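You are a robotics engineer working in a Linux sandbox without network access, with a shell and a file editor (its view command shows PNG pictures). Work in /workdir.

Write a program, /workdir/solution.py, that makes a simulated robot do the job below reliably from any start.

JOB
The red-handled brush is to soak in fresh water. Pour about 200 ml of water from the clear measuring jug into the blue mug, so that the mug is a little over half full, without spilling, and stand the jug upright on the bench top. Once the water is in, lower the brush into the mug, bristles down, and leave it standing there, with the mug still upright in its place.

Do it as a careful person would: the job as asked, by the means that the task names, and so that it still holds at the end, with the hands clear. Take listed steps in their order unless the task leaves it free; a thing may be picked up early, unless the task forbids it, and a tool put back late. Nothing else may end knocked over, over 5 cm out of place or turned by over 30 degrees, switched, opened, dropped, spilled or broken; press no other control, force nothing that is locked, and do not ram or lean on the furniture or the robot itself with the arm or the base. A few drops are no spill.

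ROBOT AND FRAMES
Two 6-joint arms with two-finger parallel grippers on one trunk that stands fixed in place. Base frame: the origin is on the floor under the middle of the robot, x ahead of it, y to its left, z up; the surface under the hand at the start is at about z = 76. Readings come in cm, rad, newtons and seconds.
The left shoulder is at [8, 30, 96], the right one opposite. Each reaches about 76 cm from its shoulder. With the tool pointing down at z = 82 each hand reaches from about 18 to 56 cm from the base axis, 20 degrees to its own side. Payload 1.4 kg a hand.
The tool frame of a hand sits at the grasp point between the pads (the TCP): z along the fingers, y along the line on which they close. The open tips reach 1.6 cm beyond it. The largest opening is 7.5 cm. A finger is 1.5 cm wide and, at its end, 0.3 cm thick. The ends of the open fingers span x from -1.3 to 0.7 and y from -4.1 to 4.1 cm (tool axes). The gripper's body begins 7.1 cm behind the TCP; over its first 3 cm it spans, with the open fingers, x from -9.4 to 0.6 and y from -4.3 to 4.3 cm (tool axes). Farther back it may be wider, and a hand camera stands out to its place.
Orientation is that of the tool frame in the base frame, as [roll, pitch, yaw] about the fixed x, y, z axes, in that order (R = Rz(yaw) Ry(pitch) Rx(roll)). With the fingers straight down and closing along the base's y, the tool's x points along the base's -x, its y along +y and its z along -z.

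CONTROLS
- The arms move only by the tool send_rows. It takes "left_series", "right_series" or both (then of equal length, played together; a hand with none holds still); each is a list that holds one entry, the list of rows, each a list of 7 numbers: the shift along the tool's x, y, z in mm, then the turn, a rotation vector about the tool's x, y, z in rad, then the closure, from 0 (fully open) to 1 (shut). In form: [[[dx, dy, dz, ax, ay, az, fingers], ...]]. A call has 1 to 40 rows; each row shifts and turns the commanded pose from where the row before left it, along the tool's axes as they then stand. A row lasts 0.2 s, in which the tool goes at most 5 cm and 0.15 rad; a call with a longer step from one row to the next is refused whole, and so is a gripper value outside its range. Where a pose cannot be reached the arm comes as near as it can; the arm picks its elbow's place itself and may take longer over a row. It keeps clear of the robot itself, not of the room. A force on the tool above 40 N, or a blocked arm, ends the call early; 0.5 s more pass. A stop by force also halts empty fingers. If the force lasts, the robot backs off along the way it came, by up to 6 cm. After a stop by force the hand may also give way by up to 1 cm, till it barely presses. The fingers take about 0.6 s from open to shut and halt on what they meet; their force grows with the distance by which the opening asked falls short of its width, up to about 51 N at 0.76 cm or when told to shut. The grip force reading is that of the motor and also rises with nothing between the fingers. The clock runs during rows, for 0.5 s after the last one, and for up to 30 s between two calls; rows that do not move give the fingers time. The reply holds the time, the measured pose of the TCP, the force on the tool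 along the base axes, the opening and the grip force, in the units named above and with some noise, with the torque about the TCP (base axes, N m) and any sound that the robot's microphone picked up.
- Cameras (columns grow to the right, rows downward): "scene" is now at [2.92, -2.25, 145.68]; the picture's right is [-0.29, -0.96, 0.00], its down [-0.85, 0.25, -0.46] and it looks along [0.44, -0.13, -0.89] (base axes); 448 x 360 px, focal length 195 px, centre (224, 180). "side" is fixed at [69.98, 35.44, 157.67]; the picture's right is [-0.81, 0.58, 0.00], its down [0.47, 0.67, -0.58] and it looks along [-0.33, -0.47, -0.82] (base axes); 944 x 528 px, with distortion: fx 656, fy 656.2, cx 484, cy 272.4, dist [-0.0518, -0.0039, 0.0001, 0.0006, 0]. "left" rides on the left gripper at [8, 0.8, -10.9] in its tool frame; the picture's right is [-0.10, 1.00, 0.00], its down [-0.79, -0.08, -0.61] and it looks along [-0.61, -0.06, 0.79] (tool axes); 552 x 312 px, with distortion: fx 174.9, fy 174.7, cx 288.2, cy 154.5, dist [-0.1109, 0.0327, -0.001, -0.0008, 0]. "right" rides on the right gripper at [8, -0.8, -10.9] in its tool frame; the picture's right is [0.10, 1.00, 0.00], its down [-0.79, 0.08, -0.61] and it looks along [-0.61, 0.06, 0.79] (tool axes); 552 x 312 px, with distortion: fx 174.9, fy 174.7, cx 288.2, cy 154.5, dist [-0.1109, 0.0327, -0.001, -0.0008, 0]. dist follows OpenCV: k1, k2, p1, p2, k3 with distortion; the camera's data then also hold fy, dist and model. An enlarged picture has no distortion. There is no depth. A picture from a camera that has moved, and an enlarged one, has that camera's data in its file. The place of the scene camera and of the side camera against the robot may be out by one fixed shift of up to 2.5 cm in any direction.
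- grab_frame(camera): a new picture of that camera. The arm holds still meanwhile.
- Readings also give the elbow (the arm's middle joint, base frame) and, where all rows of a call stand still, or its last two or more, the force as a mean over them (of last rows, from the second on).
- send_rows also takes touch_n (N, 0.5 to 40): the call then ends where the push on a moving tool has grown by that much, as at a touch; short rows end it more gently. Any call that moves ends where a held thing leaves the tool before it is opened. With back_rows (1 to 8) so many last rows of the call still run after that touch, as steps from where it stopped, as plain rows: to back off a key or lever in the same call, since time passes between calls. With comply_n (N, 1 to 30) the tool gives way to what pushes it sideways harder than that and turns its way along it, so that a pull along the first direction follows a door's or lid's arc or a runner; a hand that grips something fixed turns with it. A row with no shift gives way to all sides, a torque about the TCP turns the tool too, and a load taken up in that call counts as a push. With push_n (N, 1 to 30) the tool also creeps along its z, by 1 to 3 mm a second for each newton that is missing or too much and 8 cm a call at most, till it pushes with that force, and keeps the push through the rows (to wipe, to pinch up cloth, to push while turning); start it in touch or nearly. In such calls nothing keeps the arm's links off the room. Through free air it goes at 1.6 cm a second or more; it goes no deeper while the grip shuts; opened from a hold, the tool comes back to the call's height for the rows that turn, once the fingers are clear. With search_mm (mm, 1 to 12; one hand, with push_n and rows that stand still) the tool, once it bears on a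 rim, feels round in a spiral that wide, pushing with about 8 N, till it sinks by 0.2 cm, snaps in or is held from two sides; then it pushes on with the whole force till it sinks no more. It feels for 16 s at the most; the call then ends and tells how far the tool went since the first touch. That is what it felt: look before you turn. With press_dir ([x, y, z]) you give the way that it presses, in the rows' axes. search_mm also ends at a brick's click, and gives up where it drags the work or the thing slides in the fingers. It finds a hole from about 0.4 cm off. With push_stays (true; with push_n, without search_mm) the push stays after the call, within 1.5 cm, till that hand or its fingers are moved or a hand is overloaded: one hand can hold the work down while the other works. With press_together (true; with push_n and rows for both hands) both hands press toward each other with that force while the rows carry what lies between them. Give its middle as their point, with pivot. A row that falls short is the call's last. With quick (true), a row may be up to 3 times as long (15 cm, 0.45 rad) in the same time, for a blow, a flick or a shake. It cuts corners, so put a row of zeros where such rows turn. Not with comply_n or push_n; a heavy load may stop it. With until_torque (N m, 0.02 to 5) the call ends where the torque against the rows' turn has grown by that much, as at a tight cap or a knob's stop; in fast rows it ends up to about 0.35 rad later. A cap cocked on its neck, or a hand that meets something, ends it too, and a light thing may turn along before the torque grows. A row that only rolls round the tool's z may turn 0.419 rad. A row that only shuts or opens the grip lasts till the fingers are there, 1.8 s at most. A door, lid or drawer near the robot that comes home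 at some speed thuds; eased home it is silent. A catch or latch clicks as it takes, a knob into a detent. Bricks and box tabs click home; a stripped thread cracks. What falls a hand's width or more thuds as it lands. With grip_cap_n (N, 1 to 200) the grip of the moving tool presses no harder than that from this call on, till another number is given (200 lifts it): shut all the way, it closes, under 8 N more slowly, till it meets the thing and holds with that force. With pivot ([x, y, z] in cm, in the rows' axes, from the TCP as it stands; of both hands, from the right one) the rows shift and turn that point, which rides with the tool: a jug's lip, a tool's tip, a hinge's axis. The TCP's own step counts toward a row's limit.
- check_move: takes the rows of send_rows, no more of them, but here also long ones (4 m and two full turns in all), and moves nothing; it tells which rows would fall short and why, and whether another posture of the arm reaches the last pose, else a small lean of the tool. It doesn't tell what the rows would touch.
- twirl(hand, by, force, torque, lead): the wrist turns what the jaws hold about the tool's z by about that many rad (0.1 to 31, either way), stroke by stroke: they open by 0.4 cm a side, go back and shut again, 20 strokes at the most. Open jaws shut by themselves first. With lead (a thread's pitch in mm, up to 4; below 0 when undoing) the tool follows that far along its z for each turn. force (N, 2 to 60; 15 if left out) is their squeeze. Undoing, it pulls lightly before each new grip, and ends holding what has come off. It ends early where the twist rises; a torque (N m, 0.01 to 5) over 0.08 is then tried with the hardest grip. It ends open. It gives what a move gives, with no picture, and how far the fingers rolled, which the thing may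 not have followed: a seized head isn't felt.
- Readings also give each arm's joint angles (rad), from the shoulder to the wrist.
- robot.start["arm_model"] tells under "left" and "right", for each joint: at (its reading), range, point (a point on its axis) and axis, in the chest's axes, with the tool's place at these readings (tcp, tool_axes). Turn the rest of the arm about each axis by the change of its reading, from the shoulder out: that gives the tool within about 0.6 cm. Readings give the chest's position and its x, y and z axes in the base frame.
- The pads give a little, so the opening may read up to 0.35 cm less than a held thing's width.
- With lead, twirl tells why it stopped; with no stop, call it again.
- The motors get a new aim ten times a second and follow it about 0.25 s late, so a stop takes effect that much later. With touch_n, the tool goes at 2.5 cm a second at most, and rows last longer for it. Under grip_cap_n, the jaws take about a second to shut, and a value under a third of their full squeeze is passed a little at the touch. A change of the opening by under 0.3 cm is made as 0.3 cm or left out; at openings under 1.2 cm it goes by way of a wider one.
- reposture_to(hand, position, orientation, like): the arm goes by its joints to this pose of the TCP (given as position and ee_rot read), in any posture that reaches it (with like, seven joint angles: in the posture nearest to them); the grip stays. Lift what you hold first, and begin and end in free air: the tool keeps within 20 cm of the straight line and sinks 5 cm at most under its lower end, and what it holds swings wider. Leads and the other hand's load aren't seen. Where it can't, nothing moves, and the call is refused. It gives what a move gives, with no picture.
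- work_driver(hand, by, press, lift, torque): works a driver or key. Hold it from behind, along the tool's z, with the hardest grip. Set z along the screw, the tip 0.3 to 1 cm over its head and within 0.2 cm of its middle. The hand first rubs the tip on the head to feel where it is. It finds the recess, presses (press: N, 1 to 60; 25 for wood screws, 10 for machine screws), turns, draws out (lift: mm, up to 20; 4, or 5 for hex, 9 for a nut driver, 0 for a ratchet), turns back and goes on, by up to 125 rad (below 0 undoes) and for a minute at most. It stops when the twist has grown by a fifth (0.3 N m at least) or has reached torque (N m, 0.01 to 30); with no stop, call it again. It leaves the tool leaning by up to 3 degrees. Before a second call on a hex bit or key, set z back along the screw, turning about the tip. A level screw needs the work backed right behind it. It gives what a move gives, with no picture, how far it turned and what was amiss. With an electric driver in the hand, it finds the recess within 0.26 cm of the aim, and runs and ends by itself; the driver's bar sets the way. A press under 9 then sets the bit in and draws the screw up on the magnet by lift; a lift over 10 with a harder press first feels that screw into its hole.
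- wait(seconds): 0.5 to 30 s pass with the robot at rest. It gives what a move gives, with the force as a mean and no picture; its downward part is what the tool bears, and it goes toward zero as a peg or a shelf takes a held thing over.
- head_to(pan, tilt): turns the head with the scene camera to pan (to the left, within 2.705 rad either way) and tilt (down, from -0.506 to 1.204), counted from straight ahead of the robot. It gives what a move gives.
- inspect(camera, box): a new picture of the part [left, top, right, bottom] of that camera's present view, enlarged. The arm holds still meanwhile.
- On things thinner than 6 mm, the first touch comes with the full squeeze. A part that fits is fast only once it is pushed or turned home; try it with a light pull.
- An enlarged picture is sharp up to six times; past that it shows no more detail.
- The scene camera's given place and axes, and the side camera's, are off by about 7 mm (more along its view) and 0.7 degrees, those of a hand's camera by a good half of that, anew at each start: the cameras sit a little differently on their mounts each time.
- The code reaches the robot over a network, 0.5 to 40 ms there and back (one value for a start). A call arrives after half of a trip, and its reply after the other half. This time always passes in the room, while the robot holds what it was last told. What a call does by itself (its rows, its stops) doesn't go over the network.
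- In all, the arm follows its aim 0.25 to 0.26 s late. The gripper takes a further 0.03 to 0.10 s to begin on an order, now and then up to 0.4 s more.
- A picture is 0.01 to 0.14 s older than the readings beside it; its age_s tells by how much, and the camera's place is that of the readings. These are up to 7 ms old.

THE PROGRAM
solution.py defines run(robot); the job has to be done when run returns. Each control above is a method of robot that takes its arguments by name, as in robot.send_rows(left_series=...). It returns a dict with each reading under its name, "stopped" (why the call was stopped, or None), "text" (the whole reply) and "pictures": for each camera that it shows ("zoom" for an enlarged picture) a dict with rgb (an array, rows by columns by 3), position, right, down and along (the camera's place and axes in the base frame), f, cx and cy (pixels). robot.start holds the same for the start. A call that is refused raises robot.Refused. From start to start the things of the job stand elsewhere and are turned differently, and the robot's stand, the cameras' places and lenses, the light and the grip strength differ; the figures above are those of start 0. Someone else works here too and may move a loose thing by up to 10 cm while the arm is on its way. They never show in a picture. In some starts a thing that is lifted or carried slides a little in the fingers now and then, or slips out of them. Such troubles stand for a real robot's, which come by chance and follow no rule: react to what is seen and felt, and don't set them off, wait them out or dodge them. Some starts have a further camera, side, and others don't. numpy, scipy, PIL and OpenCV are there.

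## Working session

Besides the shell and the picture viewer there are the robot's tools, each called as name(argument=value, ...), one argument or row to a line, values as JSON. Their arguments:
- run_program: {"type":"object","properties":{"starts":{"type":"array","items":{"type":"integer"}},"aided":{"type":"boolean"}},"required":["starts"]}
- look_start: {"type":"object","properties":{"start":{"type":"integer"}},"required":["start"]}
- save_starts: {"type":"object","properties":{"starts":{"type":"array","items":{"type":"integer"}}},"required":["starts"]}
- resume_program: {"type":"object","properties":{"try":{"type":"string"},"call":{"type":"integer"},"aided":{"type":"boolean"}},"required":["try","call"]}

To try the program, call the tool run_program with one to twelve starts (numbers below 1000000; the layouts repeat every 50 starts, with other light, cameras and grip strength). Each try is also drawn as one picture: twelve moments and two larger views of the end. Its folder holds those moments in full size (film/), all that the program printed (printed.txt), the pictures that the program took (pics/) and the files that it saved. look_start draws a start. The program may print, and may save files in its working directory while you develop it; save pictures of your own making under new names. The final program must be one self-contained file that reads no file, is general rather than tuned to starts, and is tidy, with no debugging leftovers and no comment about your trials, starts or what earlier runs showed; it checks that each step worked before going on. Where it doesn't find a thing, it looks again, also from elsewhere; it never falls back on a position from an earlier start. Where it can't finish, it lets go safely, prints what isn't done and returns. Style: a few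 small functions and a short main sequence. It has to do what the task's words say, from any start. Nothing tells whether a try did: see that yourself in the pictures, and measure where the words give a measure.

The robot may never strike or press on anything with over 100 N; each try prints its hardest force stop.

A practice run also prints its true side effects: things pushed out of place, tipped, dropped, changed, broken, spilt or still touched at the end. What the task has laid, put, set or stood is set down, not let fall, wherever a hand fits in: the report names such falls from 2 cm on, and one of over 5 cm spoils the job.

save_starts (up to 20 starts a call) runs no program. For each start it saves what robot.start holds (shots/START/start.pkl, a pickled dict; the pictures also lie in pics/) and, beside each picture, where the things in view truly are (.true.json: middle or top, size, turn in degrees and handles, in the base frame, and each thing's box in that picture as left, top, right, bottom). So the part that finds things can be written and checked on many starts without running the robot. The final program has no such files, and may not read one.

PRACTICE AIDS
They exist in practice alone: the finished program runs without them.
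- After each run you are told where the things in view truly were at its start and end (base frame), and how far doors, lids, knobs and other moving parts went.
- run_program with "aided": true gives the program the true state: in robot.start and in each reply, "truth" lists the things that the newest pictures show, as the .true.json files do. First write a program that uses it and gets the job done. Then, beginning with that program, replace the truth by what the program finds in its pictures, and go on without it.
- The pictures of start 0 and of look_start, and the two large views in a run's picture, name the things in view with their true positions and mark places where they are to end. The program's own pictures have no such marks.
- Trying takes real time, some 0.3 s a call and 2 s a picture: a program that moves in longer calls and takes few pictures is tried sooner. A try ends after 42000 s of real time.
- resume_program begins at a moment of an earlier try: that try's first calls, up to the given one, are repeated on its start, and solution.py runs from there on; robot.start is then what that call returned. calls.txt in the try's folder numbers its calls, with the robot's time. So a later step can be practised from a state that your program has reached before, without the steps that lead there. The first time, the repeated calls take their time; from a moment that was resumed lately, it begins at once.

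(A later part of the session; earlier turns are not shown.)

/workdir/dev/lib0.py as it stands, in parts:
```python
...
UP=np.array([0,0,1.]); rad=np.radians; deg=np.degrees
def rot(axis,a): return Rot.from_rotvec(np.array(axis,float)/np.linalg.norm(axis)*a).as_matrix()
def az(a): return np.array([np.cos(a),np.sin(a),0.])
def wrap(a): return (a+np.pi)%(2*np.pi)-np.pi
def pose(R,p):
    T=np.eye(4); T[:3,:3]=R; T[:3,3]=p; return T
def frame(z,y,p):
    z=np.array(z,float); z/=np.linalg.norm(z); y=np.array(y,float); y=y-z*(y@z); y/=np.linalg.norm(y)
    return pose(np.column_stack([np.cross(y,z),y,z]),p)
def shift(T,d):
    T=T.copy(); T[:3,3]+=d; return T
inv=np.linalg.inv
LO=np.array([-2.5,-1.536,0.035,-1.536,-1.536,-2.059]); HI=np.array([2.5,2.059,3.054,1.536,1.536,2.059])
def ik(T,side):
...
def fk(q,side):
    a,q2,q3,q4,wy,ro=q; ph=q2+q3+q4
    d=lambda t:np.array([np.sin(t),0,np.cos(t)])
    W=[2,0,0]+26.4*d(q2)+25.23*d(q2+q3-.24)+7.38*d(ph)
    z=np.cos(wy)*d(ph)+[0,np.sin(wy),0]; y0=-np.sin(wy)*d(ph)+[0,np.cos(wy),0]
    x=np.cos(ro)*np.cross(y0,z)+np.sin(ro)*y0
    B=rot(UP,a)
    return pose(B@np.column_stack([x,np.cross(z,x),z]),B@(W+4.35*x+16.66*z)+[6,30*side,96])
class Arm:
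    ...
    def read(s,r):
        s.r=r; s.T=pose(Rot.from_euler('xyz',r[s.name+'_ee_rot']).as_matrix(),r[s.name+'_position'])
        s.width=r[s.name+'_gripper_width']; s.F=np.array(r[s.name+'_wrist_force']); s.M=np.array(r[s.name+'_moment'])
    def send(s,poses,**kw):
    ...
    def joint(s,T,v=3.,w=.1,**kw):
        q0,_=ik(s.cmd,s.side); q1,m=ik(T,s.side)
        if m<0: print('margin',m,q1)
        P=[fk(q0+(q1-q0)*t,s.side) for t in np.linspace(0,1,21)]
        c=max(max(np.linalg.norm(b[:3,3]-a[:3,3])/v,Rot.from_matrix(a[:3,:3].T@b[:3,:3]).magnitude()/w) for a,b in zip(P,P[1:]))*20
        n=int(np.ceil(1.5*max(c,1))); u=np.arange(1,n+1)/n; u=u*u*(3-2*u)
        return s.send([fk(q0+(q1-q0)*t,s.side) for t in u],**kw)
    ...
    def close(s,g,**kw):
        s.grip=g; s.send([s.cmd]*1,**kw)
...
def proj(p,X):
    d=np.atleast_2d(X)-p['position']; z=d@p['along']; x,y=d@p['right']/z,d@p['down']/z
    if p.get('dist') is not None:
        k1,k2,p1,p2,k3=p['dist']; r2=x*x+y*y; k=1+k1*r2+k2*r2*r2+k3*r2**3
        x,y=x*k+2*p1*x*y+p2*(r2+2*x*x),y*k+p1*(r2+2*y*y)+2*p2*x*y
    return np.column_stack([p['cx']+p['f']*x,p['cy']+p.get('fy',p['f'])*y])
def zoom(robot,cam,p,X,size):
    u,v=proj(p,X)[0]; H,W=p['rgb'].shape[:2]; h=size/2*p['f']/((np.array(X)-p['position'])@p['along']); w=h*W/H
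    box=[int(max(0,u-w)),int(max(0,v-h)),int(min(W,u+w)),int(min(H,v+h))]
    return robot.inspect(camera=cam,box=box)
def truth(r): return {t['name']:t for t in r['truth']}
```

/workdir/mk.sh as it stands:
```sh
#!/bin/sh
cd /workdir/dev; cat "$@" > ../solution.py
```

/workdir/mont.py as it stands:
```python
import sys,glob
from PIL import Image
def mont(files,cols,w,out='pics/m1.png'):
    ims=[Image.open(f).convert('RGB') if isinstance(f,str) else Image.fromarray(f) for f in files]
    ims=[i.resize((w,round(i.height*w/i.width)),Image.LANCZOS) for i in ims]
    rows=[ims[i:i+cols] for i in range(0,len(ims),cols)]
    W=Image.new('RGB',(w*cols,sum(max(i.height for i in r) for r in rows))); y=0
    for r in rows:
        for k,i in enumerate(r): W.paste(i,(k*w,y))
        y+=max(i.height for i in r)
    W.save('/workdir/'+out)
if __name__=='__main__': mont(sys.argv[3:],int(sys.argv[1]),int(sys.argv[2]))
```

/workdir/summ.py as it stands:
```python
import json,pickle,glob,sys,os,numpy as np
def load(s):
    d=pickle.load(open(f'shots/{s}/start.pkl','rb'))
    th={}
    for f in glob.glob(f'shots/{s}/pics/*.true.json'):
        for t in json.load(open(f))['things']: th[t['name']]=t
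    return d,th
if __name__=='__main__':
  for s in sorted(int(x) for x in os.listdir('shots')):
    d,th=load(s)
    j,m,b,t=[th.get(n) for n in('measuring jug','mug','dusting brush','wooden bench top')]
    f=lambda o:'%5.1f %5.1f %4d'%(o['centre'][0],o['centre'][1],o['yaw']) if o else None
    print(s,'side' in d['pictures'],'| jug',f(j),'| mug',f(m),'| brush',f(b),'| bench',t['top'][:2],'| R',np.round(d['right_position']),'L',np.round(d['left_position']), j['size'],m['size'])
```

View /workdir/pics/m1.png

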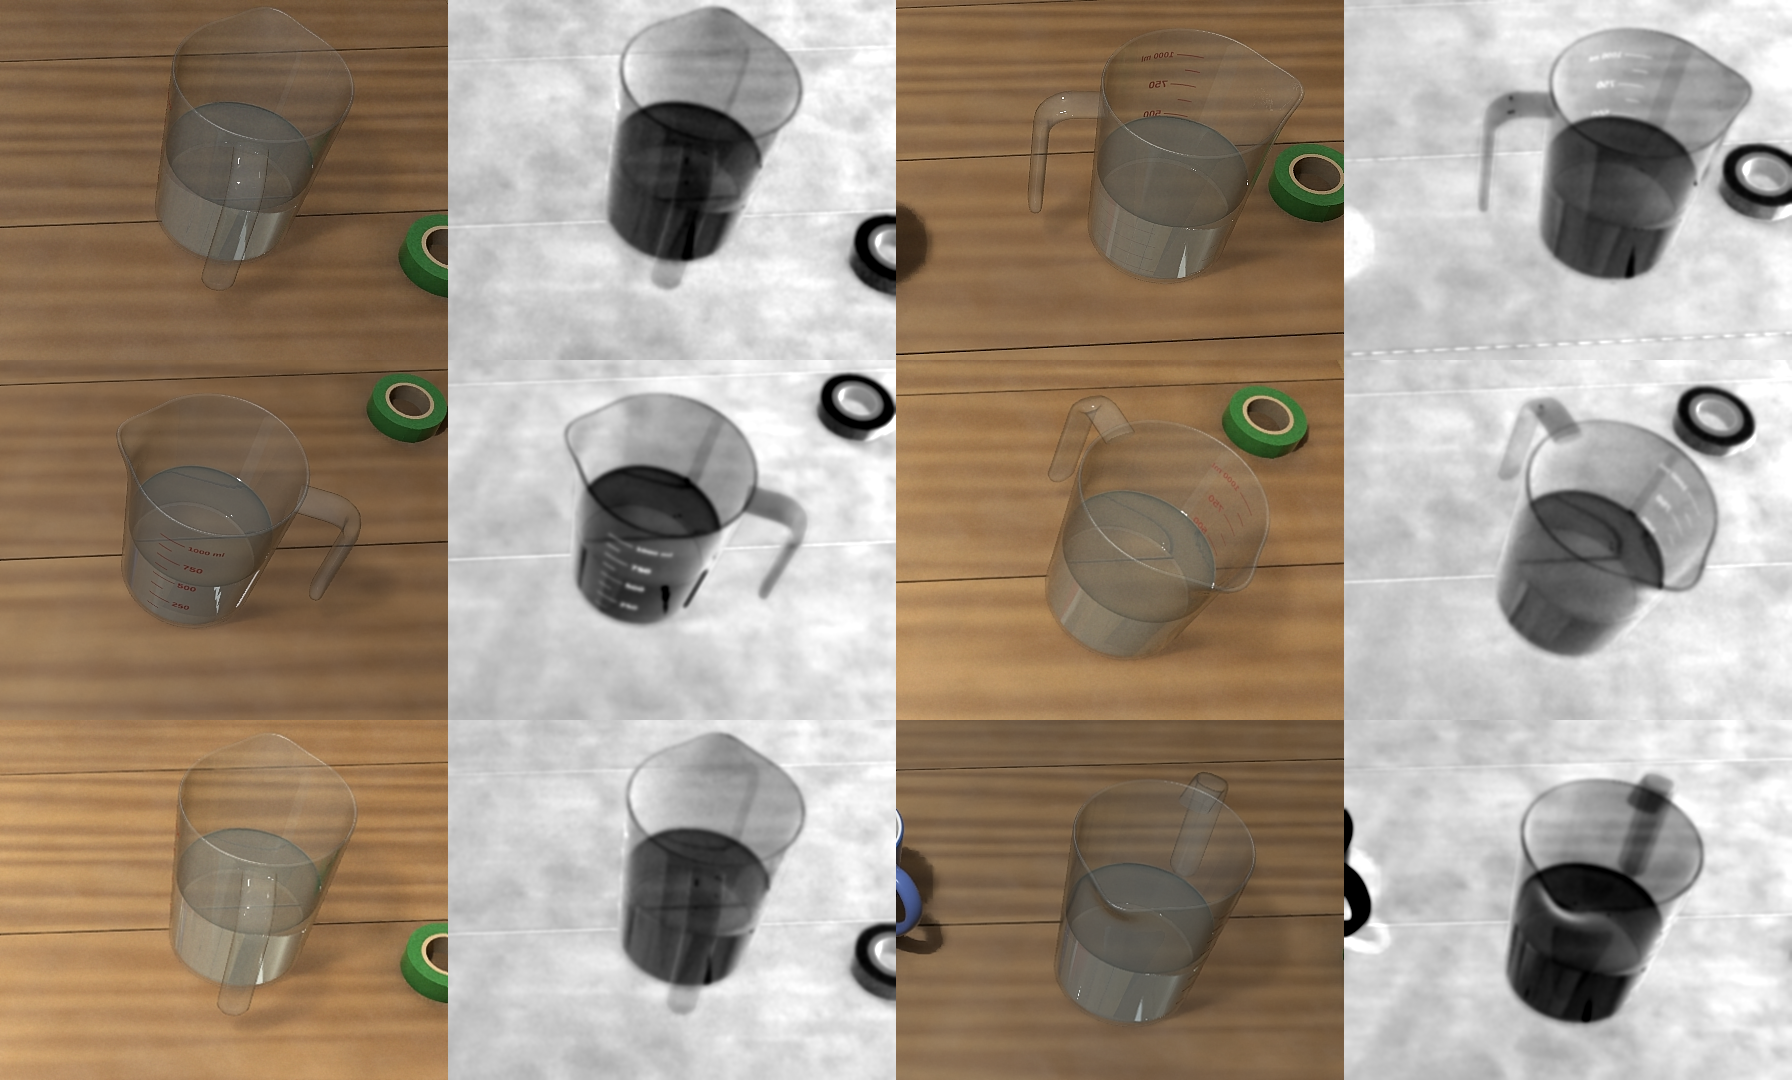

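```bash
cd /workdir; cat > fitshape.py <<'E'
import pickle,numpy as np,cv2,sys
sys.path.insert(0,'dev'); from lib0 import *
from scipy.optimize import least_squares
from mont import mont
A=np.linspace(-np.pi,np.pi,72,endpoint=False)
def ring(r,z): return np.column_stack([r*np.cos(A),r*np.sin(A),z+0*A])
def layers(p,J,lev,sh):
    rb,e,w,dz,hx,hz,ht,hw,hb=sh
    S=2
    def px(X): return np.round(((proj(p,X@J[:3,:3].T+J[:3,3])+p.get('o',0))*S+.5*(S-1))*16).astype(np.int32)
    def hull(*X):
        m=np.zeros((360*S,448*S),np.uint8); cv2.fillConvexPoly(m,cv2.convexHull(px(np.vstack(X))),255,cv2.LINE_AA,4); return m
    b=np.exp(-(wrap(A-np.pi)/w)**2); rim=ring(5.95+e*b,14.5-dz*b); r=lambda z:rb+(6-rb)*z/14.5
    body=np.maximum(hull(ring(rb,0),ring(6,14.5)),hull(ring(r(10),10),rim))
    water=hull(ring(rb-.15,.3),ring(r(lev)-.15,lev))
    sec=lambda c,n:np.array(c)+ht*np.cos(A[::6,None])*n+hw*np.sin(A[::6,None])*[0,1,0]
    path=[sec([5.7,0,hz+.3],np.array([0,0,1])),sec([hx-1.3,0,hz],np.array([0,0,1])),sec([hx-.3,0,hz-.5],np.array([.7,0,.7])),sec([hx,0,hz-1.5],np.array([1,0,0])),sec([hx-.2,0,hb],np.array([1,0,0]))]
    hd=np.max([hull(a,b) for a,b in zip(path,path[1:])],0)
    line=np.zeros_like(body); cv2.polylines(line,[px(rim)],True,255,3,cv2.LINE_AA,4)
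    out=[body,hull(rim),water,hd,line]
    return [cv2.GaussianBlur(cv2.resize(m,(224,180),interpolation=cv2.INTER_AREA).astype(np.float32)/255,(0,0),.8) for m in out]
def chroma(p):
    f=cv2.GaussianBlur(cv2.resize(p['rgb'].astype(np.float32),(224,180),interpolation=cv2.INTER_AREA),(0,0),.8)+4
    c=np.log(f[...,0]/f[...,2]); green=np.log(f[...,1]/f[...,0])>.12; blue=c<-.3
    ok=cv2.dilate((green|blue).astype(np.uint8),np.ones((9,9)))==0
    return c/np.median(c),ok
def res(p,c,ok,x,sh):
    Ls=layers(p,pose(rot(UP,x[3]),x[:3]),x[4],sh)
    M=np.column_stack([l[ok] for l in Ls]+[np.ones(ok.sum())]).astype(float); k=np.linalg.solve(M.T@M,M.T@c[ok])
    return M@k-c[ok],k,Ls
def jac(f,x,h):
    return np.column_stack([(f(x+np.eye(len(x))[i]*h[i])-f(x-np.eye(len(x))[i]*h[i]))/(2*h[i]) for i in range(len(x))])
if __name__=='__main__':
    D=[];sh=np.array([5.1,1.0,.35,.0,9.6,12.3,.55,.9,3.8])
    for s in range(12):
        d=pickle.load(open(f'runs/007_start{s}/data.pkl','rb')); j=d['truth']['measuring jug']; y=rad(j['yaw'])
        p=d['measuring jug']; c,ok=chroma(p); D.append([p,c,ok,np.array([*(np.array([*j['centre'][:2],76])-1.6*az(y)),y,6.]),j])
    for it in range(4):
        H=0;g=0
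        for d in D:
            p,c,ok,x,j=d
            f=lambda x:res(p,c,ok,x,sh)[0]
            if it==0:
                x=min((x+[a,b,0,0,0] for a in(-3,-1.5,0,1.5,3) for b in(-3,-1.5,0,1.5,3)),key=lambda x:(f(x)**2).sum())
                for k in range(6):
                    g_=lambda u:f(np.array([u[0],u[1],76,x[3],u[2]])); u=x[[0,1,4]]
                    x[[0,1,4]]=u-np.linalg.lstsq(jac(g_,u,[.3]*3),g_(u),rcond=None)[0]
            for k in range(3): x=x-np.linalg.lstsq(jac(f,x,[.08,.08,.08,.02,.1]),f(x),rcond=None)[0]
            d[3]=x
            Jm=jac(lambda u:res(p,c,ok,u[:5],u[5:])[0],np.r_[x,sh],[.08,.08,.08,.02,.1]+[.08,.1,.04,.1,.1,.1,.08,.08,.15])
            Js=Jm[:,5:]-Jm[:,:5]@np.linalg.lstsq(Jm[:,:5],Jm[:,5:],rcond=None)[0]
            H=H+Js.T@Js; g=g+Js.T@f(x)
        sh=sh-np.linalg.solve(H,g); print(sh)
    ims=[]
    for p,c,ok,x,j in D:
        r,k,Ls=res(p,c,ok,x,sh); y=rad(j['yaw'])
        print(x[:3]-(np.array([*j['centre'][:2],76])-1.6*az(y)),'yaw err %.1f'%deg(x[3]-y),'lev %.2f'%x[4],k,'rms %.3f'%r.std())
        im=np.zeros(c.shape); im[ok]=r; ims.append(np.dstack([np.clip(128+im*600,0,255).astype(np.uint8)]*3))
    mont(ims,4,336)
E
time python3 fitshape.py
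```

```text
[ 4.8   1.01  0.32 -0.27  9.54 12.79  0.44  1.    3.84]
[ 4.64  1.07  0.29 -0.42  9.51 13.16  0.32  1.05  3.69]
[ 4.56  1.08  0.29 -0.4   9.51 13.36  0.24  1.07  3.57]
[ 4.52  1.07  0.28 -0.4   9.49 13.43  0.19  1.06  3.53]
[0.25 0.35 1.23] yaw err 1.0 lev 7.26 [-0.07 -0.14 -0.49 -0.2  -0.11  1.03] rms 0.109
[-0.61 -0.27  2.31] yaw err -0.8 lev 7.26 [-0.13 -0.12 -0.55 -0.16 -0.14  1.04] rms 0.081
[-1.35  0.81  1.21] yaw err -0.1 lev 7.17 [ 0.   -0.19 -0.43 -0.27 -0.01  1.04] rms 0.094
[-0.74 -1.31  2.32] yaw err -0.2 lev 7.23 [-0.12 -0.09 -0.51 -0.37 -0.18  1.04] rms 0.081
[-1.35  0.25  0.92] yaw err -0.7 lev 7.29 [-0.1  -0.14 -0.53 -0.19 -0.09  1.04] rms 0.083
[0.12 0.63 1.71] yaw err 0.3 lev 7.28 [-0.04 -0.19 -0.53 -0.38 -0.06  1.04] rms 0.090
[-0.59  0.5   2.18] yaw err -0.4 lev 7.27 [-0.06 -0.13 -0.44 -0.19 -0.16  1.05] rms 0.084
[ 0.67 -0.29  1.49] yaw err 0.3 lev 7.35 [-0.07 -0.11 -0.45 -0.34 -0.11  1.04] rms 0.085
[-0.4  -1.06  1.45] yaw err 0.4 lev 7.27 [-0.1  -0.1  -0.5  -0.12 -0.14  1.03] rms 0.074
[-0.41  1.63  0.48] yaw err -0.2 lev 7.19 [ 0.06 -0.21 -0.45 -0.34 -0.18  1.03] rms 0.088
[-0.65 -1.45  0.8 ] yaw err -0.7 lev 7.29 [-0.13 -0.13 -0.6  -0.37 -0.13  1.04] rms 0.095
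[-0.85  1.87  1.22] yaw err 0.5 lev 7.27 [-0.09 -0.14 -0.46 -0.18 -0.09  1.03] rms 0.100
real	0m21.807s
user	0m19.283s
sys	0m0.378s
```

View /workdir/pics/m1.png

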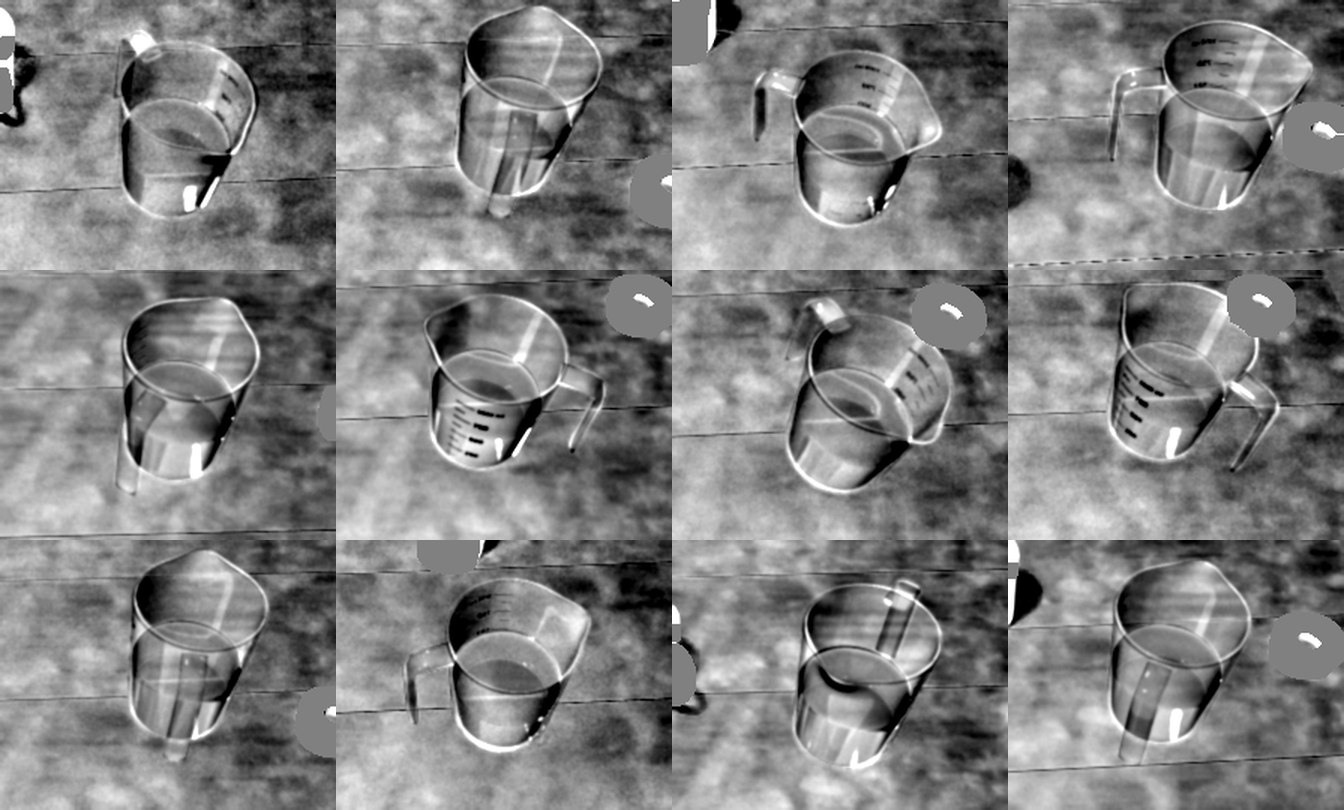

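```bash
cd /workdir; cat > v1.py <<'E'
import pickle,numpy as np,cv2
from mont import mont
ims=[]
for s in (2,11,4,7):
    d=pickle.load(open(f'runs/007_start{s}/data.pkl','rb'))
    a=d['side']['rgb'][:,200:750]; f=cv2.GaussianBlur(a.astype(np.float32),(0,0),1.)+4
    c=np.log(f[...,0]/f[...,2]); m=np.median(c)
    g=np.clip((c/m-.1)*230,0,255).astype(np.uint8)
    ims+=[np.dstack([g]*3)]
    print(s,d['side']['position'],d['truth']['measuring jug'])
mont(ims,2,800)
E
python3 v1.py
```

```text
2 [ 98.89   3.7  148.27] {'name': 'measuring jug', 'centre': [44.0, -11.9, 83.2], 'size': [17.3, 12.0, 14.5], 'yaw': 62.0, 'tilt': 0, 'foot_top_z': [76.0, 90.5], 'handles': [[47.7, -4.8, 84.0]]}
11 [100.51  30.8  144.7 ] {'name': 'measuring jug', 'centre': [51.6, -21.9, 83.2], 'size': [17.3, 12.0, 14.5], 'yaw': 151.0, 'tilt': 0, 'foot_top_z': [76.0, 90.5], 'handles': [[44.6, -18.0, 84.0]]}
4 [ 80.27 -32.2  157.53] {'name': 'measuring jug', 'centre': [55.3, -14.7, 83.2], 'size': [17.3, 12.0, 14.5], 'yaw': 143.0, 'tilt': 0, 'foot_top_z': [76.0, 90.5], 'handles': [[48.9, -9.9, 84.0]]}
7 [100.66  38.95 140.01] {'name': 'measuring jug', 'centre': [48.4, -25.9, 83.2], 'size': [17.3, 12.0, 14.5], 'yaw': -142.0, 'tilt': 0, 'foot_top_z': [76.0, 90.5], 'handles': [[42.1, -30.8, 84.0]]}
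```

View /workdir/pics/m1.png

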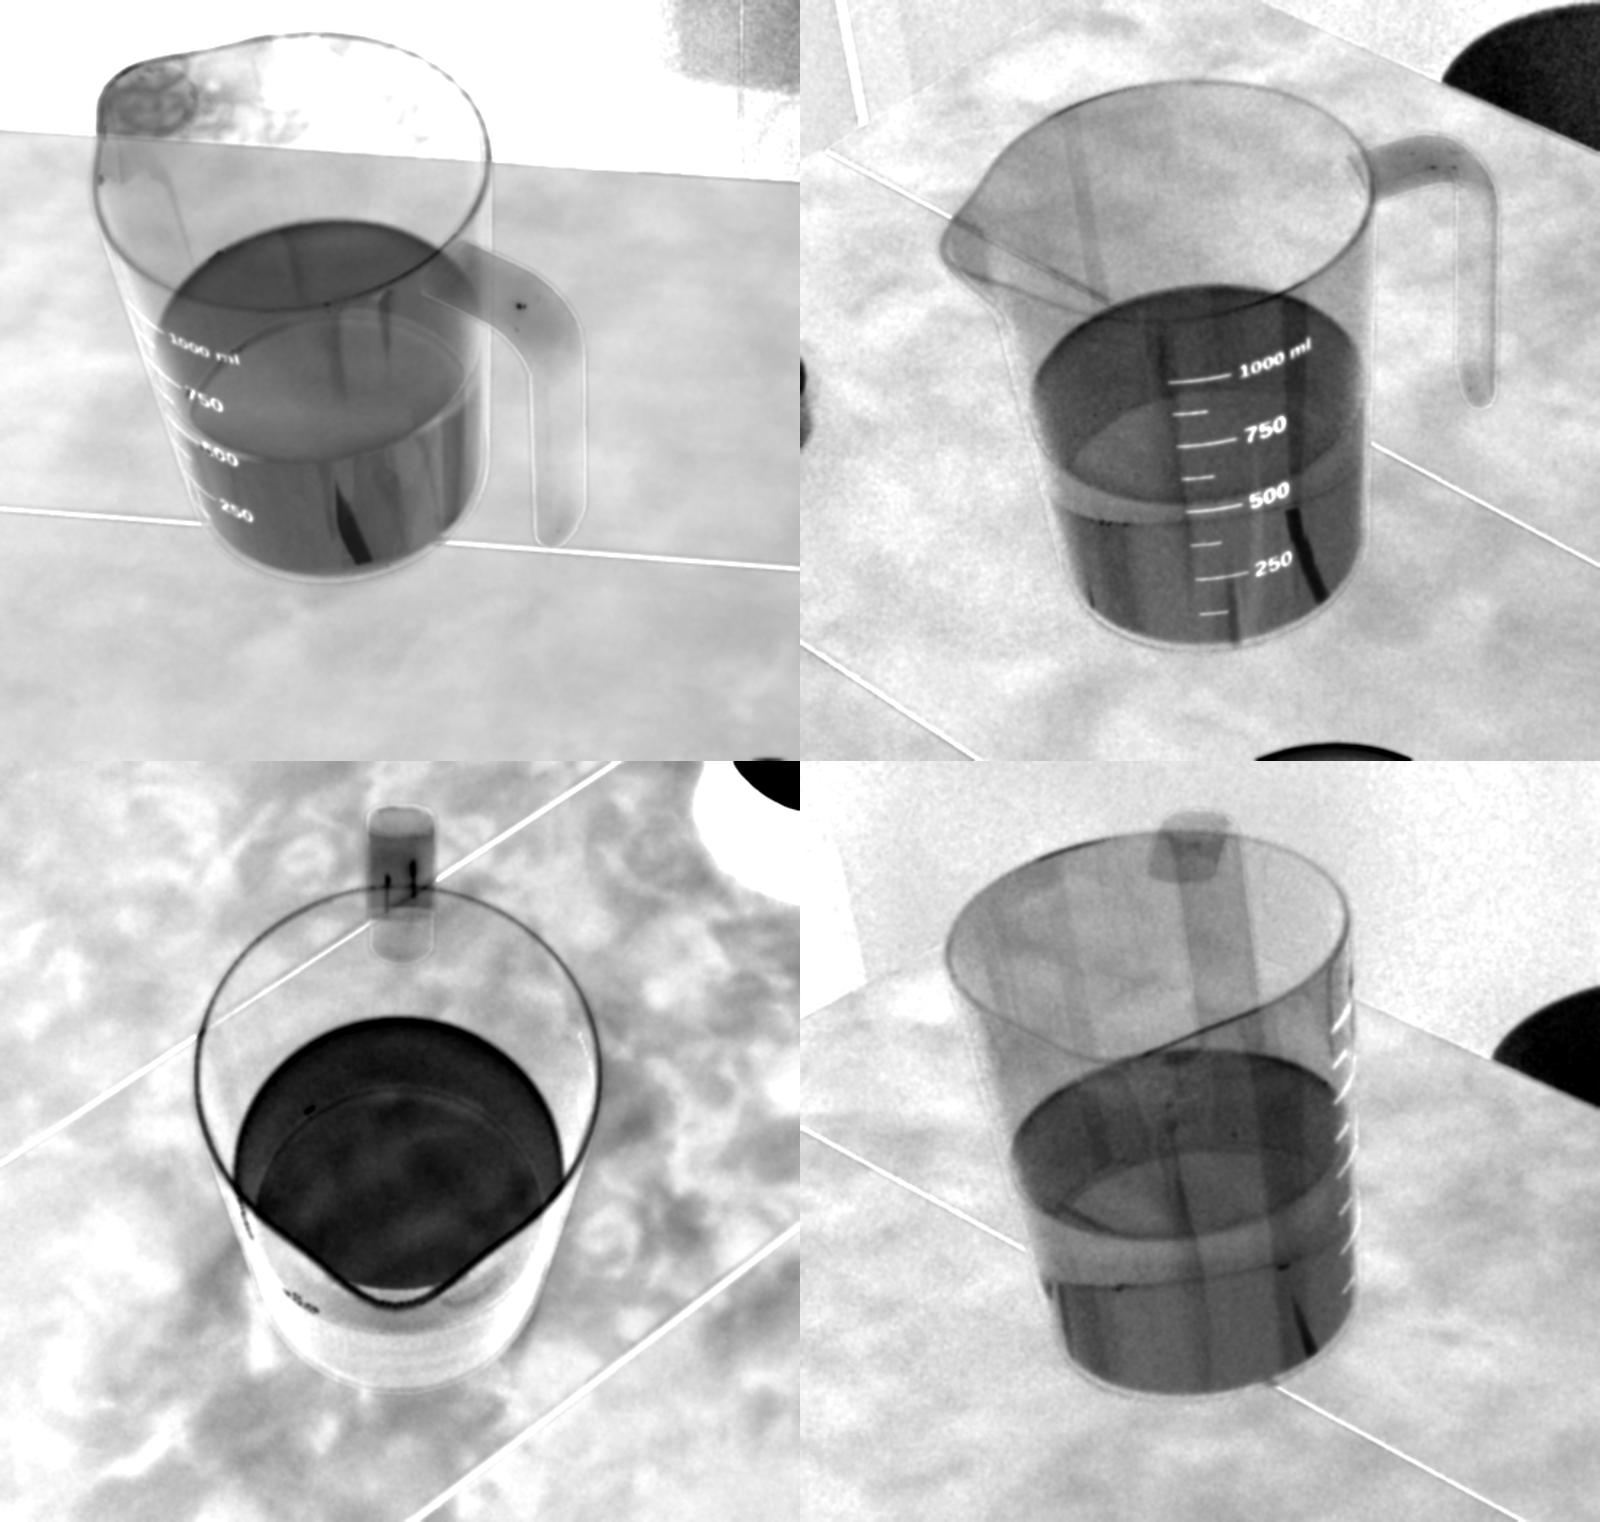

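```bash
cd /workdir; cat > dev/plan0.py <<'E'
KP=np.array([80,80,80,10,10,10.])
def sag(q,side,com,kg):
    """joint offsets that carry a weight whose centre is com in the tool frame"""
    h=lambda q:(fk(q,side)@[*com,1])[2]
    h0=h(q)
    return np.array([0]+[(h(q+1e-4*e)-h0)/1e-4 for e in np.eye(6)[1:]])*.0981*kg/KP
LIP=np.array([-7.0,0,14.5])
def grasp(phi,flip,beta,depth=2.3):
    n=az(np.pi+phi); y=flip*n; t=np.cross(y,-UP)
    return frame(-UP*np.cos(beta)-t*np.sin(beta),y,n*5.75+UP*(14.5-depth))
def pour_pose(mug,psi,tilt,back=1.3):
    R=rot(UP,psi+np.pi)@rot([0,1,0],-tilt); a=deg(tilt)
    b=np.interp(a,[0,25,40],[9,5,back]); h=np.interp(a,[0,25,42,60],[8.5,8,6.3,4.3])
    return pose(R,np.array([mug[0],mug[1],85.5+h])-b*az(psi)-R@LIP)
E
cat > t1.py <<'E'
import sys,itertools; sys.path.insert(0,'dev')
exec(open('dev/lib0.py').read()+open('dev/plan0.py').read())
from summ import load
def marg(J,G,kg=.62,side=-1):
    T=J@G; q,m=ik(T,side)
    if m<0.0 or kg==0: return m
    qc=q+sag(q,side,(inv(G)@[-.5,0,4.5,1])[:3],kg)
    return min(m,ik(fk(qc,side),side)[1],(qc-LO).min(),(HI-qc).min(),qc[2]-.24-.25)
GS=[(p*s,f,b) for p in range(60,151,15) for s in(1,-1) for f in(1,-1) for b in(0,20,40,55)]
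for s in range(50):
    d,th=load(s); j,m=th['measuring jug'],th['mug']; y=rad(j['yaw'])
    J=pose(rot(UP,y),np.array([*j['centre'][:2],76])-1.55*az(y)); M=np.array(m['centre'])-1.9*az(rad(m['yaw']))
    best=(-9,);anyb=(-9,);gb=-9
    for g in GS:
        G=grasp(rad(g[0]),g[1],rad(g[2]))
        m0=min(marg(J,G,0),marg(shift(J,[0,0,8]),G,0),marg(shift(J,[0,0,4]),G)); gb=max(gb,m0)
        for psi in range(-180,180,15):
            m1=9
            for t in(62,0,45):
                m1=min(m1,marg(pour_pose(M,rad(psi),rad(t)),G))
                if m1<min(best[0],anyb[0]) or m1<0: break
            if m1>anyb[0]: anyb=(round(m1,2),g,psi)
            if min(m0,m1)>best[0]: best=(round(min(m0,m1),2),g,psi)
    print(s,j['yaw'],'dist %.0f %.0f'%(np.hypot(J[0,3]-6,J[1,3]+30),np.hypot(M[0]-6,M[1]+30)),'grasp %.2f'%gb,'direct',float(best[0]),best[1:],'any',float(anyb[0]),anyb[1:])
E
time python3 t1.py
```

```text
0 23.0 dist 43 63 grasp 1.05 direct 0.46 ((-150, 1, 55), -60) any 0.47 ((150, -1, 55), 120)
1 163.0 dist 54 55 grasp 1.19 direct 0.57 ((-60, -1, 55), -45) any 0.58 ((60, 1, 55), 105)
2 62.0 dist 41 66 grasp 0.98 direct 0.35 ((-150, 1, 55), -45) any 0.36 ((150, -1, 55), 105)
3 88.0 dist 55 61 grasp 1.23 direct 0.42 ((-150, 1, 55), -60) any 0.43 ((150, -1, 55), 120)
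4 143.0 dist 53 59 grasp 1.23 direct 0.35 ((-150, 1, 55), -45) any 0.35 ((-150, 1, 55), -45)
5 -115.0 dist 40 56 grasp 1.00 direct 0.45 ((60, 1, 55), 105) any 0.51 ((-60, -1, 55), -45)
6 17.0 dist 33 63 grasp 0.86 direct 0.45 ((-150, 1, 55), -60) any 0.45 ((-150, 1, 55), -60)
7 -142.0 dist 44 76 grasp 1.07 direct -0.19 ((150, -1, 55), 150) any -0.17 ((135, -1, 55), 150)
8 166.0 dist 58 63 grasp 1.03 direct 0.02 ((-60, -1, 55), -45) any 0.47 ((150, -1, 55), 120)
9 102.0 dist 39 61 grasp 0.81 direct 0.41 ((-150, 1, 55), -60) any 0.41 ((150, -1, 55), 105)
10 -37.0 dist 53 65 grasp 1.20 direct 0.49 ((150, -1, 55), 105) any 0.49 ((150, -1, 55), 105)
11 151.0 dist 48 65 grasp 1.05 direct 0.08 ((-150, 1, 55), -60) any 0.47 ((-150, 1, 55), -60)
12 99.0 dist 48 64 grasp 1.00 direct 0.42 ((-150, 1, 55), -60) any 0.42 ((-150, 1, 55), -60)
13 -30.0 dist 30 45 grasp 0.77 direct 0.53 ((150, -1, 40), 135) any 0.83 ((-150, -1, 55), 105)
14 129.0 dist 39 60 grasp 0.93 direct 0.39 ((-150, 1, 55), -45) any 0.39 ((150, -1, 55), 120)
15 -158.0 dist 55 61 grasp 1.23 direct 0.21 ((-60, -1, 55), -45) any 0.41 ((-150, 1, 55), -45)
16 -76.0 dist 46 65 grasp 1.03 direct 0.45 ((150, -1, 55), 105) any 0.45 ((150, -1, 55), 105)
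17 -89.0 dist 63 66 grasp 0.49 direct 0.47 ((150, -1, 55), 105) any 0.47 ((150, -1, 55), 105)
18 67.0 dist 52 75 grasp 1.17 direct -0.04 ((-135, 1, 55), -90) any -0.04 ((135, -1, 55), 150)
19 -18.0 dist 40 64 grasp 0.99 direct 0.52 ((150, -1, 55), 105) any 0.52 ((150, -1, 55), 105)
20 1.0 dist 40 63 grasp 0.96 direct 0.48 ((150, -1, 55), 120) any 0.48 ((150, -1, 55), 120)
21 -105.0 dist 55 59 grasp 1.01 direct 0.36 ((150, -1, 55), 120) any 0.36 ((-150, 1, 55), -60)
22 100.0 dist 57 66 grasp 1.10 direct 0.36 ((-150, 1, 55), -45) any 0.36 ((150, -1, 55), 105)
23 167.0 dist 49 56 grasp 1.06 direct 0.59 ((-60, -1, 55), -45) any 0.6 ((60, 1, 55), 105)
24 12.0 dist 36 45 grasp 0.93 direct 0.54 ((-150, 1, 40), -75) any 0.78 ((150, 1, 55), -45)
25 -10.0 dist 60 53 grasp 0.79 direct -0.0 ((75, -1, 40), -180) any 0.66 ((150, 1, 55), -45)
26 -22.0 dist 43 71 grasp 1.05 direct -0.0 ((-90, 1, 40), -150) any -0.0 ((-90, 1, 40), -150)
27 -21.0 dist 49 55 grasp 1.06 direct 0.37 ((150, -1, 40), 120) any 0.6 ((60, 1, 55), 105)
28 32.0 dist 51 60 grasp 1.15 direct 0.38 ((-150, 1, 55), -60) any 0.38 ((-150, 1, 55), -60)
29 -69.0 dist 46 69 grasp 1.00 direct 0.2 ((150, -1, 55), 105) any 0.2 ((150, -1, 55), 105)
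30 88.0 dist 63 62 grasp 0.53 direct 0.44 ((-150, 1, 55), -45) any 0.45 ((150, -1, 55), 120)
31 89.0 dist 56 61 grasp 1.18 direct 0.43 ((-150, 1, 55), -45) any 0.43 ((150, -1, 55), 120)
32 -61.0 dist 40 67 grasp 0.83 direct 0.41 ((150, -1, 55), 105) any 0.41 ((150, -1, 55), 105)
33 69.0 dist 55 59 grasp 1.22 direct 0.35 ((-150, 1, 55), -60) any 0.36 ((150, -1, 55), 120)
34 53.0 dist 55 65 grasp 1.20 direct 0.4 ((-150, 1, 55), -60) any 0.42 ((150, -1, 55), 105)
35 -19.0 dist 61 53 grasp 0.70 direct -0.0 ((135, -1, 55), -150) any 0.66 ((150, 1, 55), -30)
36 14.0 dist 36 54 grasp 0.90 direct 0.41 ((150, -1, 40), 120) any 0.6 ((-150, -1, 55), 105)
37 14.0 dist 53 54 grasp 1.22 direct 0.11 ((120, -1, 40), 150) any 0.62 ((60, 1, 55), 105)
38 -114.0 dist 62 72 grasp 0.60 direct -0.03 ((150, -1, 55), 105) any -0.0 ((-60, 1, 20), -120)
39 152.0 dist 51 71 grasp 1.14 direct -0.01 ((-150, 1, 55), -45) any 0.04 ((-150, 1, 55), -45)
40 -145.0 dist 49 61 grasp 1.10 direct 0.19 ((-60, -1, 55), -45) any 0.4 ((-150, 1, 55), -45)
41 120.0 dist 38 55 grasp 0.94 direct 0.55 ((-60, -1, 55), -45) any 0.55 ((-60, -1, 55), -45)
42 141.0 dist 57 76 grasp 1.14 direct -0.18 ((-150, 1, 55), -75) any -0.17 ((-135, 1, 55), -90)
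43 52.0 dist 55 69 grasp 1.22 direct 0.2 ((-150, 1, 55), -60) any 0.2 ((-150, 1, 55), -60)
44 67.0 dist 42 64 grasp 1.02 direct 0.43 ((-150, 1, 55), -60) any 0.46 ((150, -1, 55), 105)
45 103.0 dist 55 56 grasp 0.89 direct 0.58 ((-60, -1, 55), -45) any 0.58 ((60, 1, 55), 105)
46 43.0 dist 47 59 grasp 1.06 direct 0.35 ((-150, 1, 55), -60) any 0.36 ((-60, -1, 55), -45)
47 -126.0 dist 52 62 grasp 1.16 direct 0.43 ((150, -1, 55), 120) any 0.45 ((-150, 1, 55), -60)
48 -141.0 dist 48 64 grasp 1.04 direct -0.0 ((60, 1, 40), 135) any 0.47 ((150, -1, 55), 120)
49 -70.0 dist 48 61 grasp 1.02 direct 0.41 ((150, -1, 55), 105) any 0.41 ((150, -1, 55), 105)
real	0m38.472s
user	0m35.309s
sys	0m0.306s
```

```bash
cd /workdir; cat > dev/e4.py <<'E'
def tj(r,n='measuring jug'): return truth(r).get(n,{})
def truepose(t,guess):
    from scipy.optimize import least_squares
    def f(x):
        R=Rot.from_rotvec(x[3:]).as_matrix()@guess[:3,:3]; p=x[:3]
        return np.r_[(p+R@[1.55,0,7.25]-t['centre'])/.04,(p+R@[9.62,0,8.0]-t['handles'][0])/.04,(deg(np.arccos(R[2,2]))-t['tilt'])/.4,x[3:]/.1]
    x=least_squares(f,np.r_[guess[:3,3],0,0,0]+1e-3).x
    return pose(Rot.from_rotvec(x[3:]).as_matrix()@guess[:3,:3],x[:3])
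class LArm(Arm):
    kg=0; com=np.zeros(3); bias=np.zeros(6)
    def comp(s,T,kg=None):
        q,m=ik(T,s.side); return fk(q+sag(q,s.side,s.com,s.kg if kg is None else kg)+s.bias,s.side)
    def path(s,Ts): s.des=Ts[-1]; return s.send([s.comp(T) for T in Ts])
    def go(s,T,v=1.5,w=.05):
        A=s.des; rv=Rot.from_matrix(T[:3,:3]@A[:3,:3].T).as_rotvec(); d=T[:3,3]-A[:3,3]
        n=int(np.ceil(1.5*max(np.linalg.norm(d)/v,np.linalg.norm(rv)/w,1))); u=np.arange(1,n+1)/n; u=u*u*(3-2*u)
        return s.path([pose(Rot.from_rotvec(rv*t).as_matrix()@A[:3,:3],A[:3,3]+d*t) for t in u])
    def ramp(s,kg):
        s.send([s.comp(s.des,k) for k in np.linspace(s.kg,kg,6)[1:]]); s.kg=kg
    def fix(s):
        s.bias=s.bias+ik(s.des,s.side)[0]-ik(s.T,s.side)[0]; s.path([s.des]*2)
LOG=[]
def show(tag,A,G):
    t=tj(A.r); Jr=A.T@inv(G); Jt=truepose(t,Jr); qm=ik(A.T,A.side)[0]
    LOG.append((tag,qm,ik(A.cmd,A.side)[0],A.T,G,Jt,t))
    print(tag,'t%.0f w%.2f'%(A.r['time'],A.width),'qerr',deg(qm-ik(A.des,A.side)[0]).round(1),'tilt %.1f/%d'%(deg(np.arccos(Jr[2,2])),t['tilt']),'lip',((Jt-Jr)@[*LIP,1])[:3].round(1),'rot',deg(Rot.from_matrix(Jr[:3,:3].T@Jt[:3,:3]).as_rotvec()).round(0),'Fz',A.F[2],{k:v for k,v in t.items() if k not in('name','size','centre','yaw','tilt','handles','foot_top_z')})
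def run(robot):
    s=robot.start; th=truth(s)
    L,R=Arm(robot,'left'),LArm(robot,'right')
    j,m=th['measuring jug'],th['mug']; y=rad(j['yaw'])
    J=pose(rot(UP,y),np.array([*j['centre'][:2],76])-1.55*az(y)); M=np.array(m['centre'])-1.9*az(rad(m['yaw']))
    G=grasp(rad(130),-1,rad(45),1.8); R.com=(inv(G)@[-.5,0,4.5,1])[:3]
    R.line(shift(R.cmd,[0,0,8]))
    robot.head_to(pan=-0.05,tilt=0.9); p=robot.grab_frame(camera='scene')['pictures']['scene']; sd=s['pictures']['side']
    R.joint(shift(J@G,[0,0,7])); R.des=R.cmd; R.fix()
    R.go(J@G); R.fix(); show('at',R,G)
    R.close(1); show('closed',R,G)
    R.bias=R.bias*0; R.ramp(.62); R.go(shift(J@G,[0,0,4])); show('lifted',R,G)
    zoom(robot,'side',sd,J[:3,3]+[0,0,13],30)
    psi=rad(110)
    R.go(pour_pose(M,psi,0)@G); show('near',R,G)
    R.path([pour_pose(M,psi,rad(a))@G for a in np.linspace(0,40,21)[1:]]); show('40',R,G); R.fix(); show('40',R,G)
    a0=40
    for a in range(42,61,2):
        R.path([pour_pose(M,psi,rad(a))@G for a in np.linspace(a0,a,4)[1:]]); a0=a; show(str(a),R,G)
        if 'sound' in R.r['text'] or 'hear' in R.r['text']: print(R.r['text'][-300:])
        zoom(robot,'scene',p,[M[0],M[1]-2,87],18)
        if a in(50,54): zoom(robot,'side',sd,[M[0],M[1]-3,88],28)
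        R.read(robot.wait(seconds=2))
    print(tj(R.r,'mug'))
    R.path([pour_pose(M,psi,rad(a))@G for a in np.linspace(a0,0,25)[1:]]); show('0',R,G)
    R.go(shift(J@G,[0,0,4])); R.fix(); R.go(J@G); R.bias=R.bias*0; R.ramp(0); show('down',R,G); R.close(0); R.go(shift(J@G,[0,0,7]))
    zoom(robot,'scene',p,[M[0],M[1],82],14); zoom(robot,'scene',p,J[:3,3]+[0,0,7],26)
    pickle.dump(LOG,open('log.pkl','wb'))
E
./mk.sh lib0.py plan0.py e4.py
```

```text
(no output)
```

run_program(
  starts=[49],
  aided=true,
)

```text
start 49: the program ran to its end; ended at 76 s after 55 calls; force stops 0; side effects: spilled 20 ml or g; something was spilt; picture: runs/008_start49/film.png
truly, at the start (base frame, cm): measuring jug middle [53.5, -20.3, 83.2], turned -70.0 degrees; mug middle [60.2, -1.8, 80.7], turned 104.0 degrees; wooden bench top top [68.0, 25.0, 76.0], turned -90.0 degrees; dusting brush middle [35.9, 12.0, 76.8], turned -113.0 degrees; insulating tape middle [54.0, -45.0, 76.9], turned -90.0 degrees; right bench drawer middle [45.4, -11.0, 63.6], slid to 0.0 (shut 0.0, open 34.0); white fan head middle [75.5, 44.0, 92.0], turned -152.0 degrees; white guard nut middle [75.5, 44.0, 84.6], turned -152.0 degrees; rear fan guard middle [75.5, 44.0, 80.9], turned -152.0 degrees; swing knob middle [71.5, 51.5, 95.5], slid to 0.0 (shut 0.0, open 0.8); motor shaft middle [75.5, 44.0, 80.6], turned to 0.0 degrees (shut 0.0, open 360.0); black speed dial middle [79.0, 26.5, 91.8], turned to 0.0 degrees (shut 0.0, open 135.0); left bench drawer middle [45.4, 61.0, 63.6], slid to 0.0 (shut 0.0, open 34.0); neck bracket middle [79.6, 36.3, 91.7], turned to -0.0 degrees (shut 0.0, open 35.0); round fan neck middle [82.3, 31.1, 91.8], turned -152.0 degrees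; grey motor lead middle [81.0, 33.7, 100.9]
truly, at the end (base frame, cm): measuring jug middle [52.8, -21.4, 83.2], turned -63.0 degrees; mug middle [60.2, -1.8, 80.7], turned 104.0 degrees; wooden bench top top [68.0, 25.0, 76.0], turned -90.0 degrees; dusting brush middle [35.9, 12.0, 76.8], turned -113.0 degrees; insulating tape middle [54.0, -45.0, 76.9], turned -90.0 degrees; right bench drawer middle [45.4, -11.0, 63.6], slid to 0.0 (shut 0.0, open 34.0); white fan head middle [75.5, 44.0, 92.0], turned -152.0 degrees; rear fan guard middle [75.5, 44.0, 80.9], turned -152.0 degrees; swing knob middle [71.5, 51.5, 95.5], slid to 0.0 (shut 0.0, open 0.8); black speed dial middle [79.0, 26.5, 91.8], turned to 0.0 degrees (shut 0.0, open 135.0); left bench drawer middle [45.4, 61.0, 63.6], slid to 0.0 (shut 0.0, open 34.0); neck bracket middle [79.6, 36.3, 91.7], turned to -0.0 degrees (shut 0.0, open 35.0); round fan neck middle [82.3, 31.1, 91.8], turned -152.0 degrees; grey motor lead middle [81.0, 33.7, 100.9]
truly, parts that move: right bench drawer slides from 0 (shut) to 340 (open) mm: 0 at the start, 0 to 0 on the way, 0 at the end; swing knob slides from 0 (shut) to 8 (open) mm: 0 at the start, 0 to 0 on the way, 0 at the end; motor shaft turns from 0 (shut) to 360 (open) degrees: 0 at the start, 0 to 0 on the way, 0 at the end; black speed dial turns from 0 (shut) to 135 (open) degrees: 0 at the start, 0 to 0 on the way, 0 at the end; left bench drawer slides from 0 (shut) to 340 (open) mm: 0 at the start, 0 to 0 on the way, 0 at the end; neck bracket turns from 0 (shut) to 35 (open) degrees: -0 at the start, -0 to -0 on the way, -0 at the end
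at t10 w7.50 qerr [ 0.   0.1  0.3 -0.3 -0.1  0.3] tilt 0.1/0 lip [0.  0.1 0.1] rot [-0. -0.  0.] Fz 0.9 {}
closed t12 w0.67 qerr [ 0.1 -0.   0.1 -2.1  0.9  1.1] tilt 2.8/2 lip [-1.9 -0.3 -0.7] rot [-2. -3.  8.] Fz 1.3 {}
lifted t15 w0.63 qerr [ 0.   0.6  0.8 -1.   1.2  0.6] tilt 1.3/7 lip [-3.6 -1.  -1.5] rot [ 6. -4. 11.] Fz -10.2 {}
near t18 w0.63 qerr [ 0.3 -1.   1.3 -1.   0.1  0.8] tilt 1.2/7 lip [-3.5 -0.8 -1.5] rot [ 5. -4. 11.] Fz -7.5 {}
40 t23 w0.55 qerr [-0.1 -0.6  0.3 -0.3  0.8  0.6] tilt 39.1/45 lip [-1.7 -1.1 -1.4] rot [-5. -5. 10.] Fz -5.7 {}
40 t24 w0.55 qerr [-0.1 -0.3  0.2  0.1  0.1  0.1] tilt 39.9/46 lip [-1.8 -1.2 -1.5] rot [-4. -6. 10.] Fz -6.9 {}
42 t25 w0.55 qerr [-0.  -0.3 -0.5  0.8  0.2  0.5] tilt 41.7/48 lip [-1.7 -1.2 -1.4] rot [-6. -6. 11.] Fz -3.2 {}
44 t28 w0.55 qerr [-0.1 -0.2 -0.7  1.   0.2  0.5] tilt 43.7/50 lip [-1.5 -1.2 -1.4] rot [-5. -6.  9.] Fz -4.7 {}
46 t32 w0.55 qerr [-0.2 -0.4 -1.   2.3  0.3  1.4] tilt 45.5/52 lip [-1.6 -1.3 -1.3] rot [-6. -6. 10.] Fz -5.0 {}
48 t36 w0.55 qerr [-0.  -0.2 -0.7 -0.3 -0.6 -0.4] tilt 48.1/54 lip [-1.9 -1.4 -1.3] rot [-3. -6. 10.] Fz -3.5 {}
50 t40 w0.55 qerr [-0.1 -0.5 -1.1  1.4 -0.6  1. ] tilt 49.6/56 lip [-1.4 -1.2 -1.4] rot [-7. -6. 10.] Fz -4.1 {}
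52 t43 w0.55 qerr [-0.  -0.6 -1.   1.1 -1.   0.7] tilt 51.6/57 lip [-2.  -1.5 -1.2] rot [-2. -5. 10.] Fz -4.1 {}
54 t47 w0.55 qerr [-0.  -0.4 -0.6 -1.  -0.8 -0.6] tilt 53.7/59 lip [-1.9 -1.5 -1.3] rot [-2. -5. 10.] Fz -3.5 {}
56 t51 w0.55 qerr [-0.  -0.6 -0.3 -0.1 -0.7  0.3] tilt 55.4/61 lip [-1.7 -1.5 -1.2] rot [-5. -5. 10.] Fz -3.3 {}
58 t54 w0.55 qerr [-0.1 -1.  -0.1 -0.7 -0.8 -0.1] tilt 57.3/63 lip [-1.4 -1.3 -1.3] rot [-7. -5. 10.] Fz -1.5 {}
60 t58 w0.55 qerr [-0.  -0.6 -0.8 -1.7 -0.6 -1.2] tilt 59.4/64 lip [-1.9 -1.5 -1.2] rot [-3. -4. 10.] Fz -2.5 {}
{'name': 'mug', 'centre': [60.2, -1.8, 80.7], 'size': [11.6, 7.8, 9.5], 'yaw': 104.0, 'tilt': 0, 'foot_top_z': [76.0, 85.5], 'handles': [[58.8, 3.4, 81.5]]}
0 t66 w0.55 qerr [ 0.4 -1.4  0.2 -2.5 -0.9 -0.2] tilt 3.7/7 lip [-2.9 -0.6 -1.6] rot [ 1. -4. 11.] Fz -4.8 {}
down t73 w0.55 qerr [ 0.1 -1.2 -0.2 -0.4 -0.1  0.3] tilt 2.0/6 lip [-2.7 -0.8 -1.5] rot [ 1. -5. 11.] Fz 4.4 {}
```

```bash
cd /workdir; python3 mont.py 5 380 runs/008_start49/pics/*zoom.png
```

```text
(no output)
```

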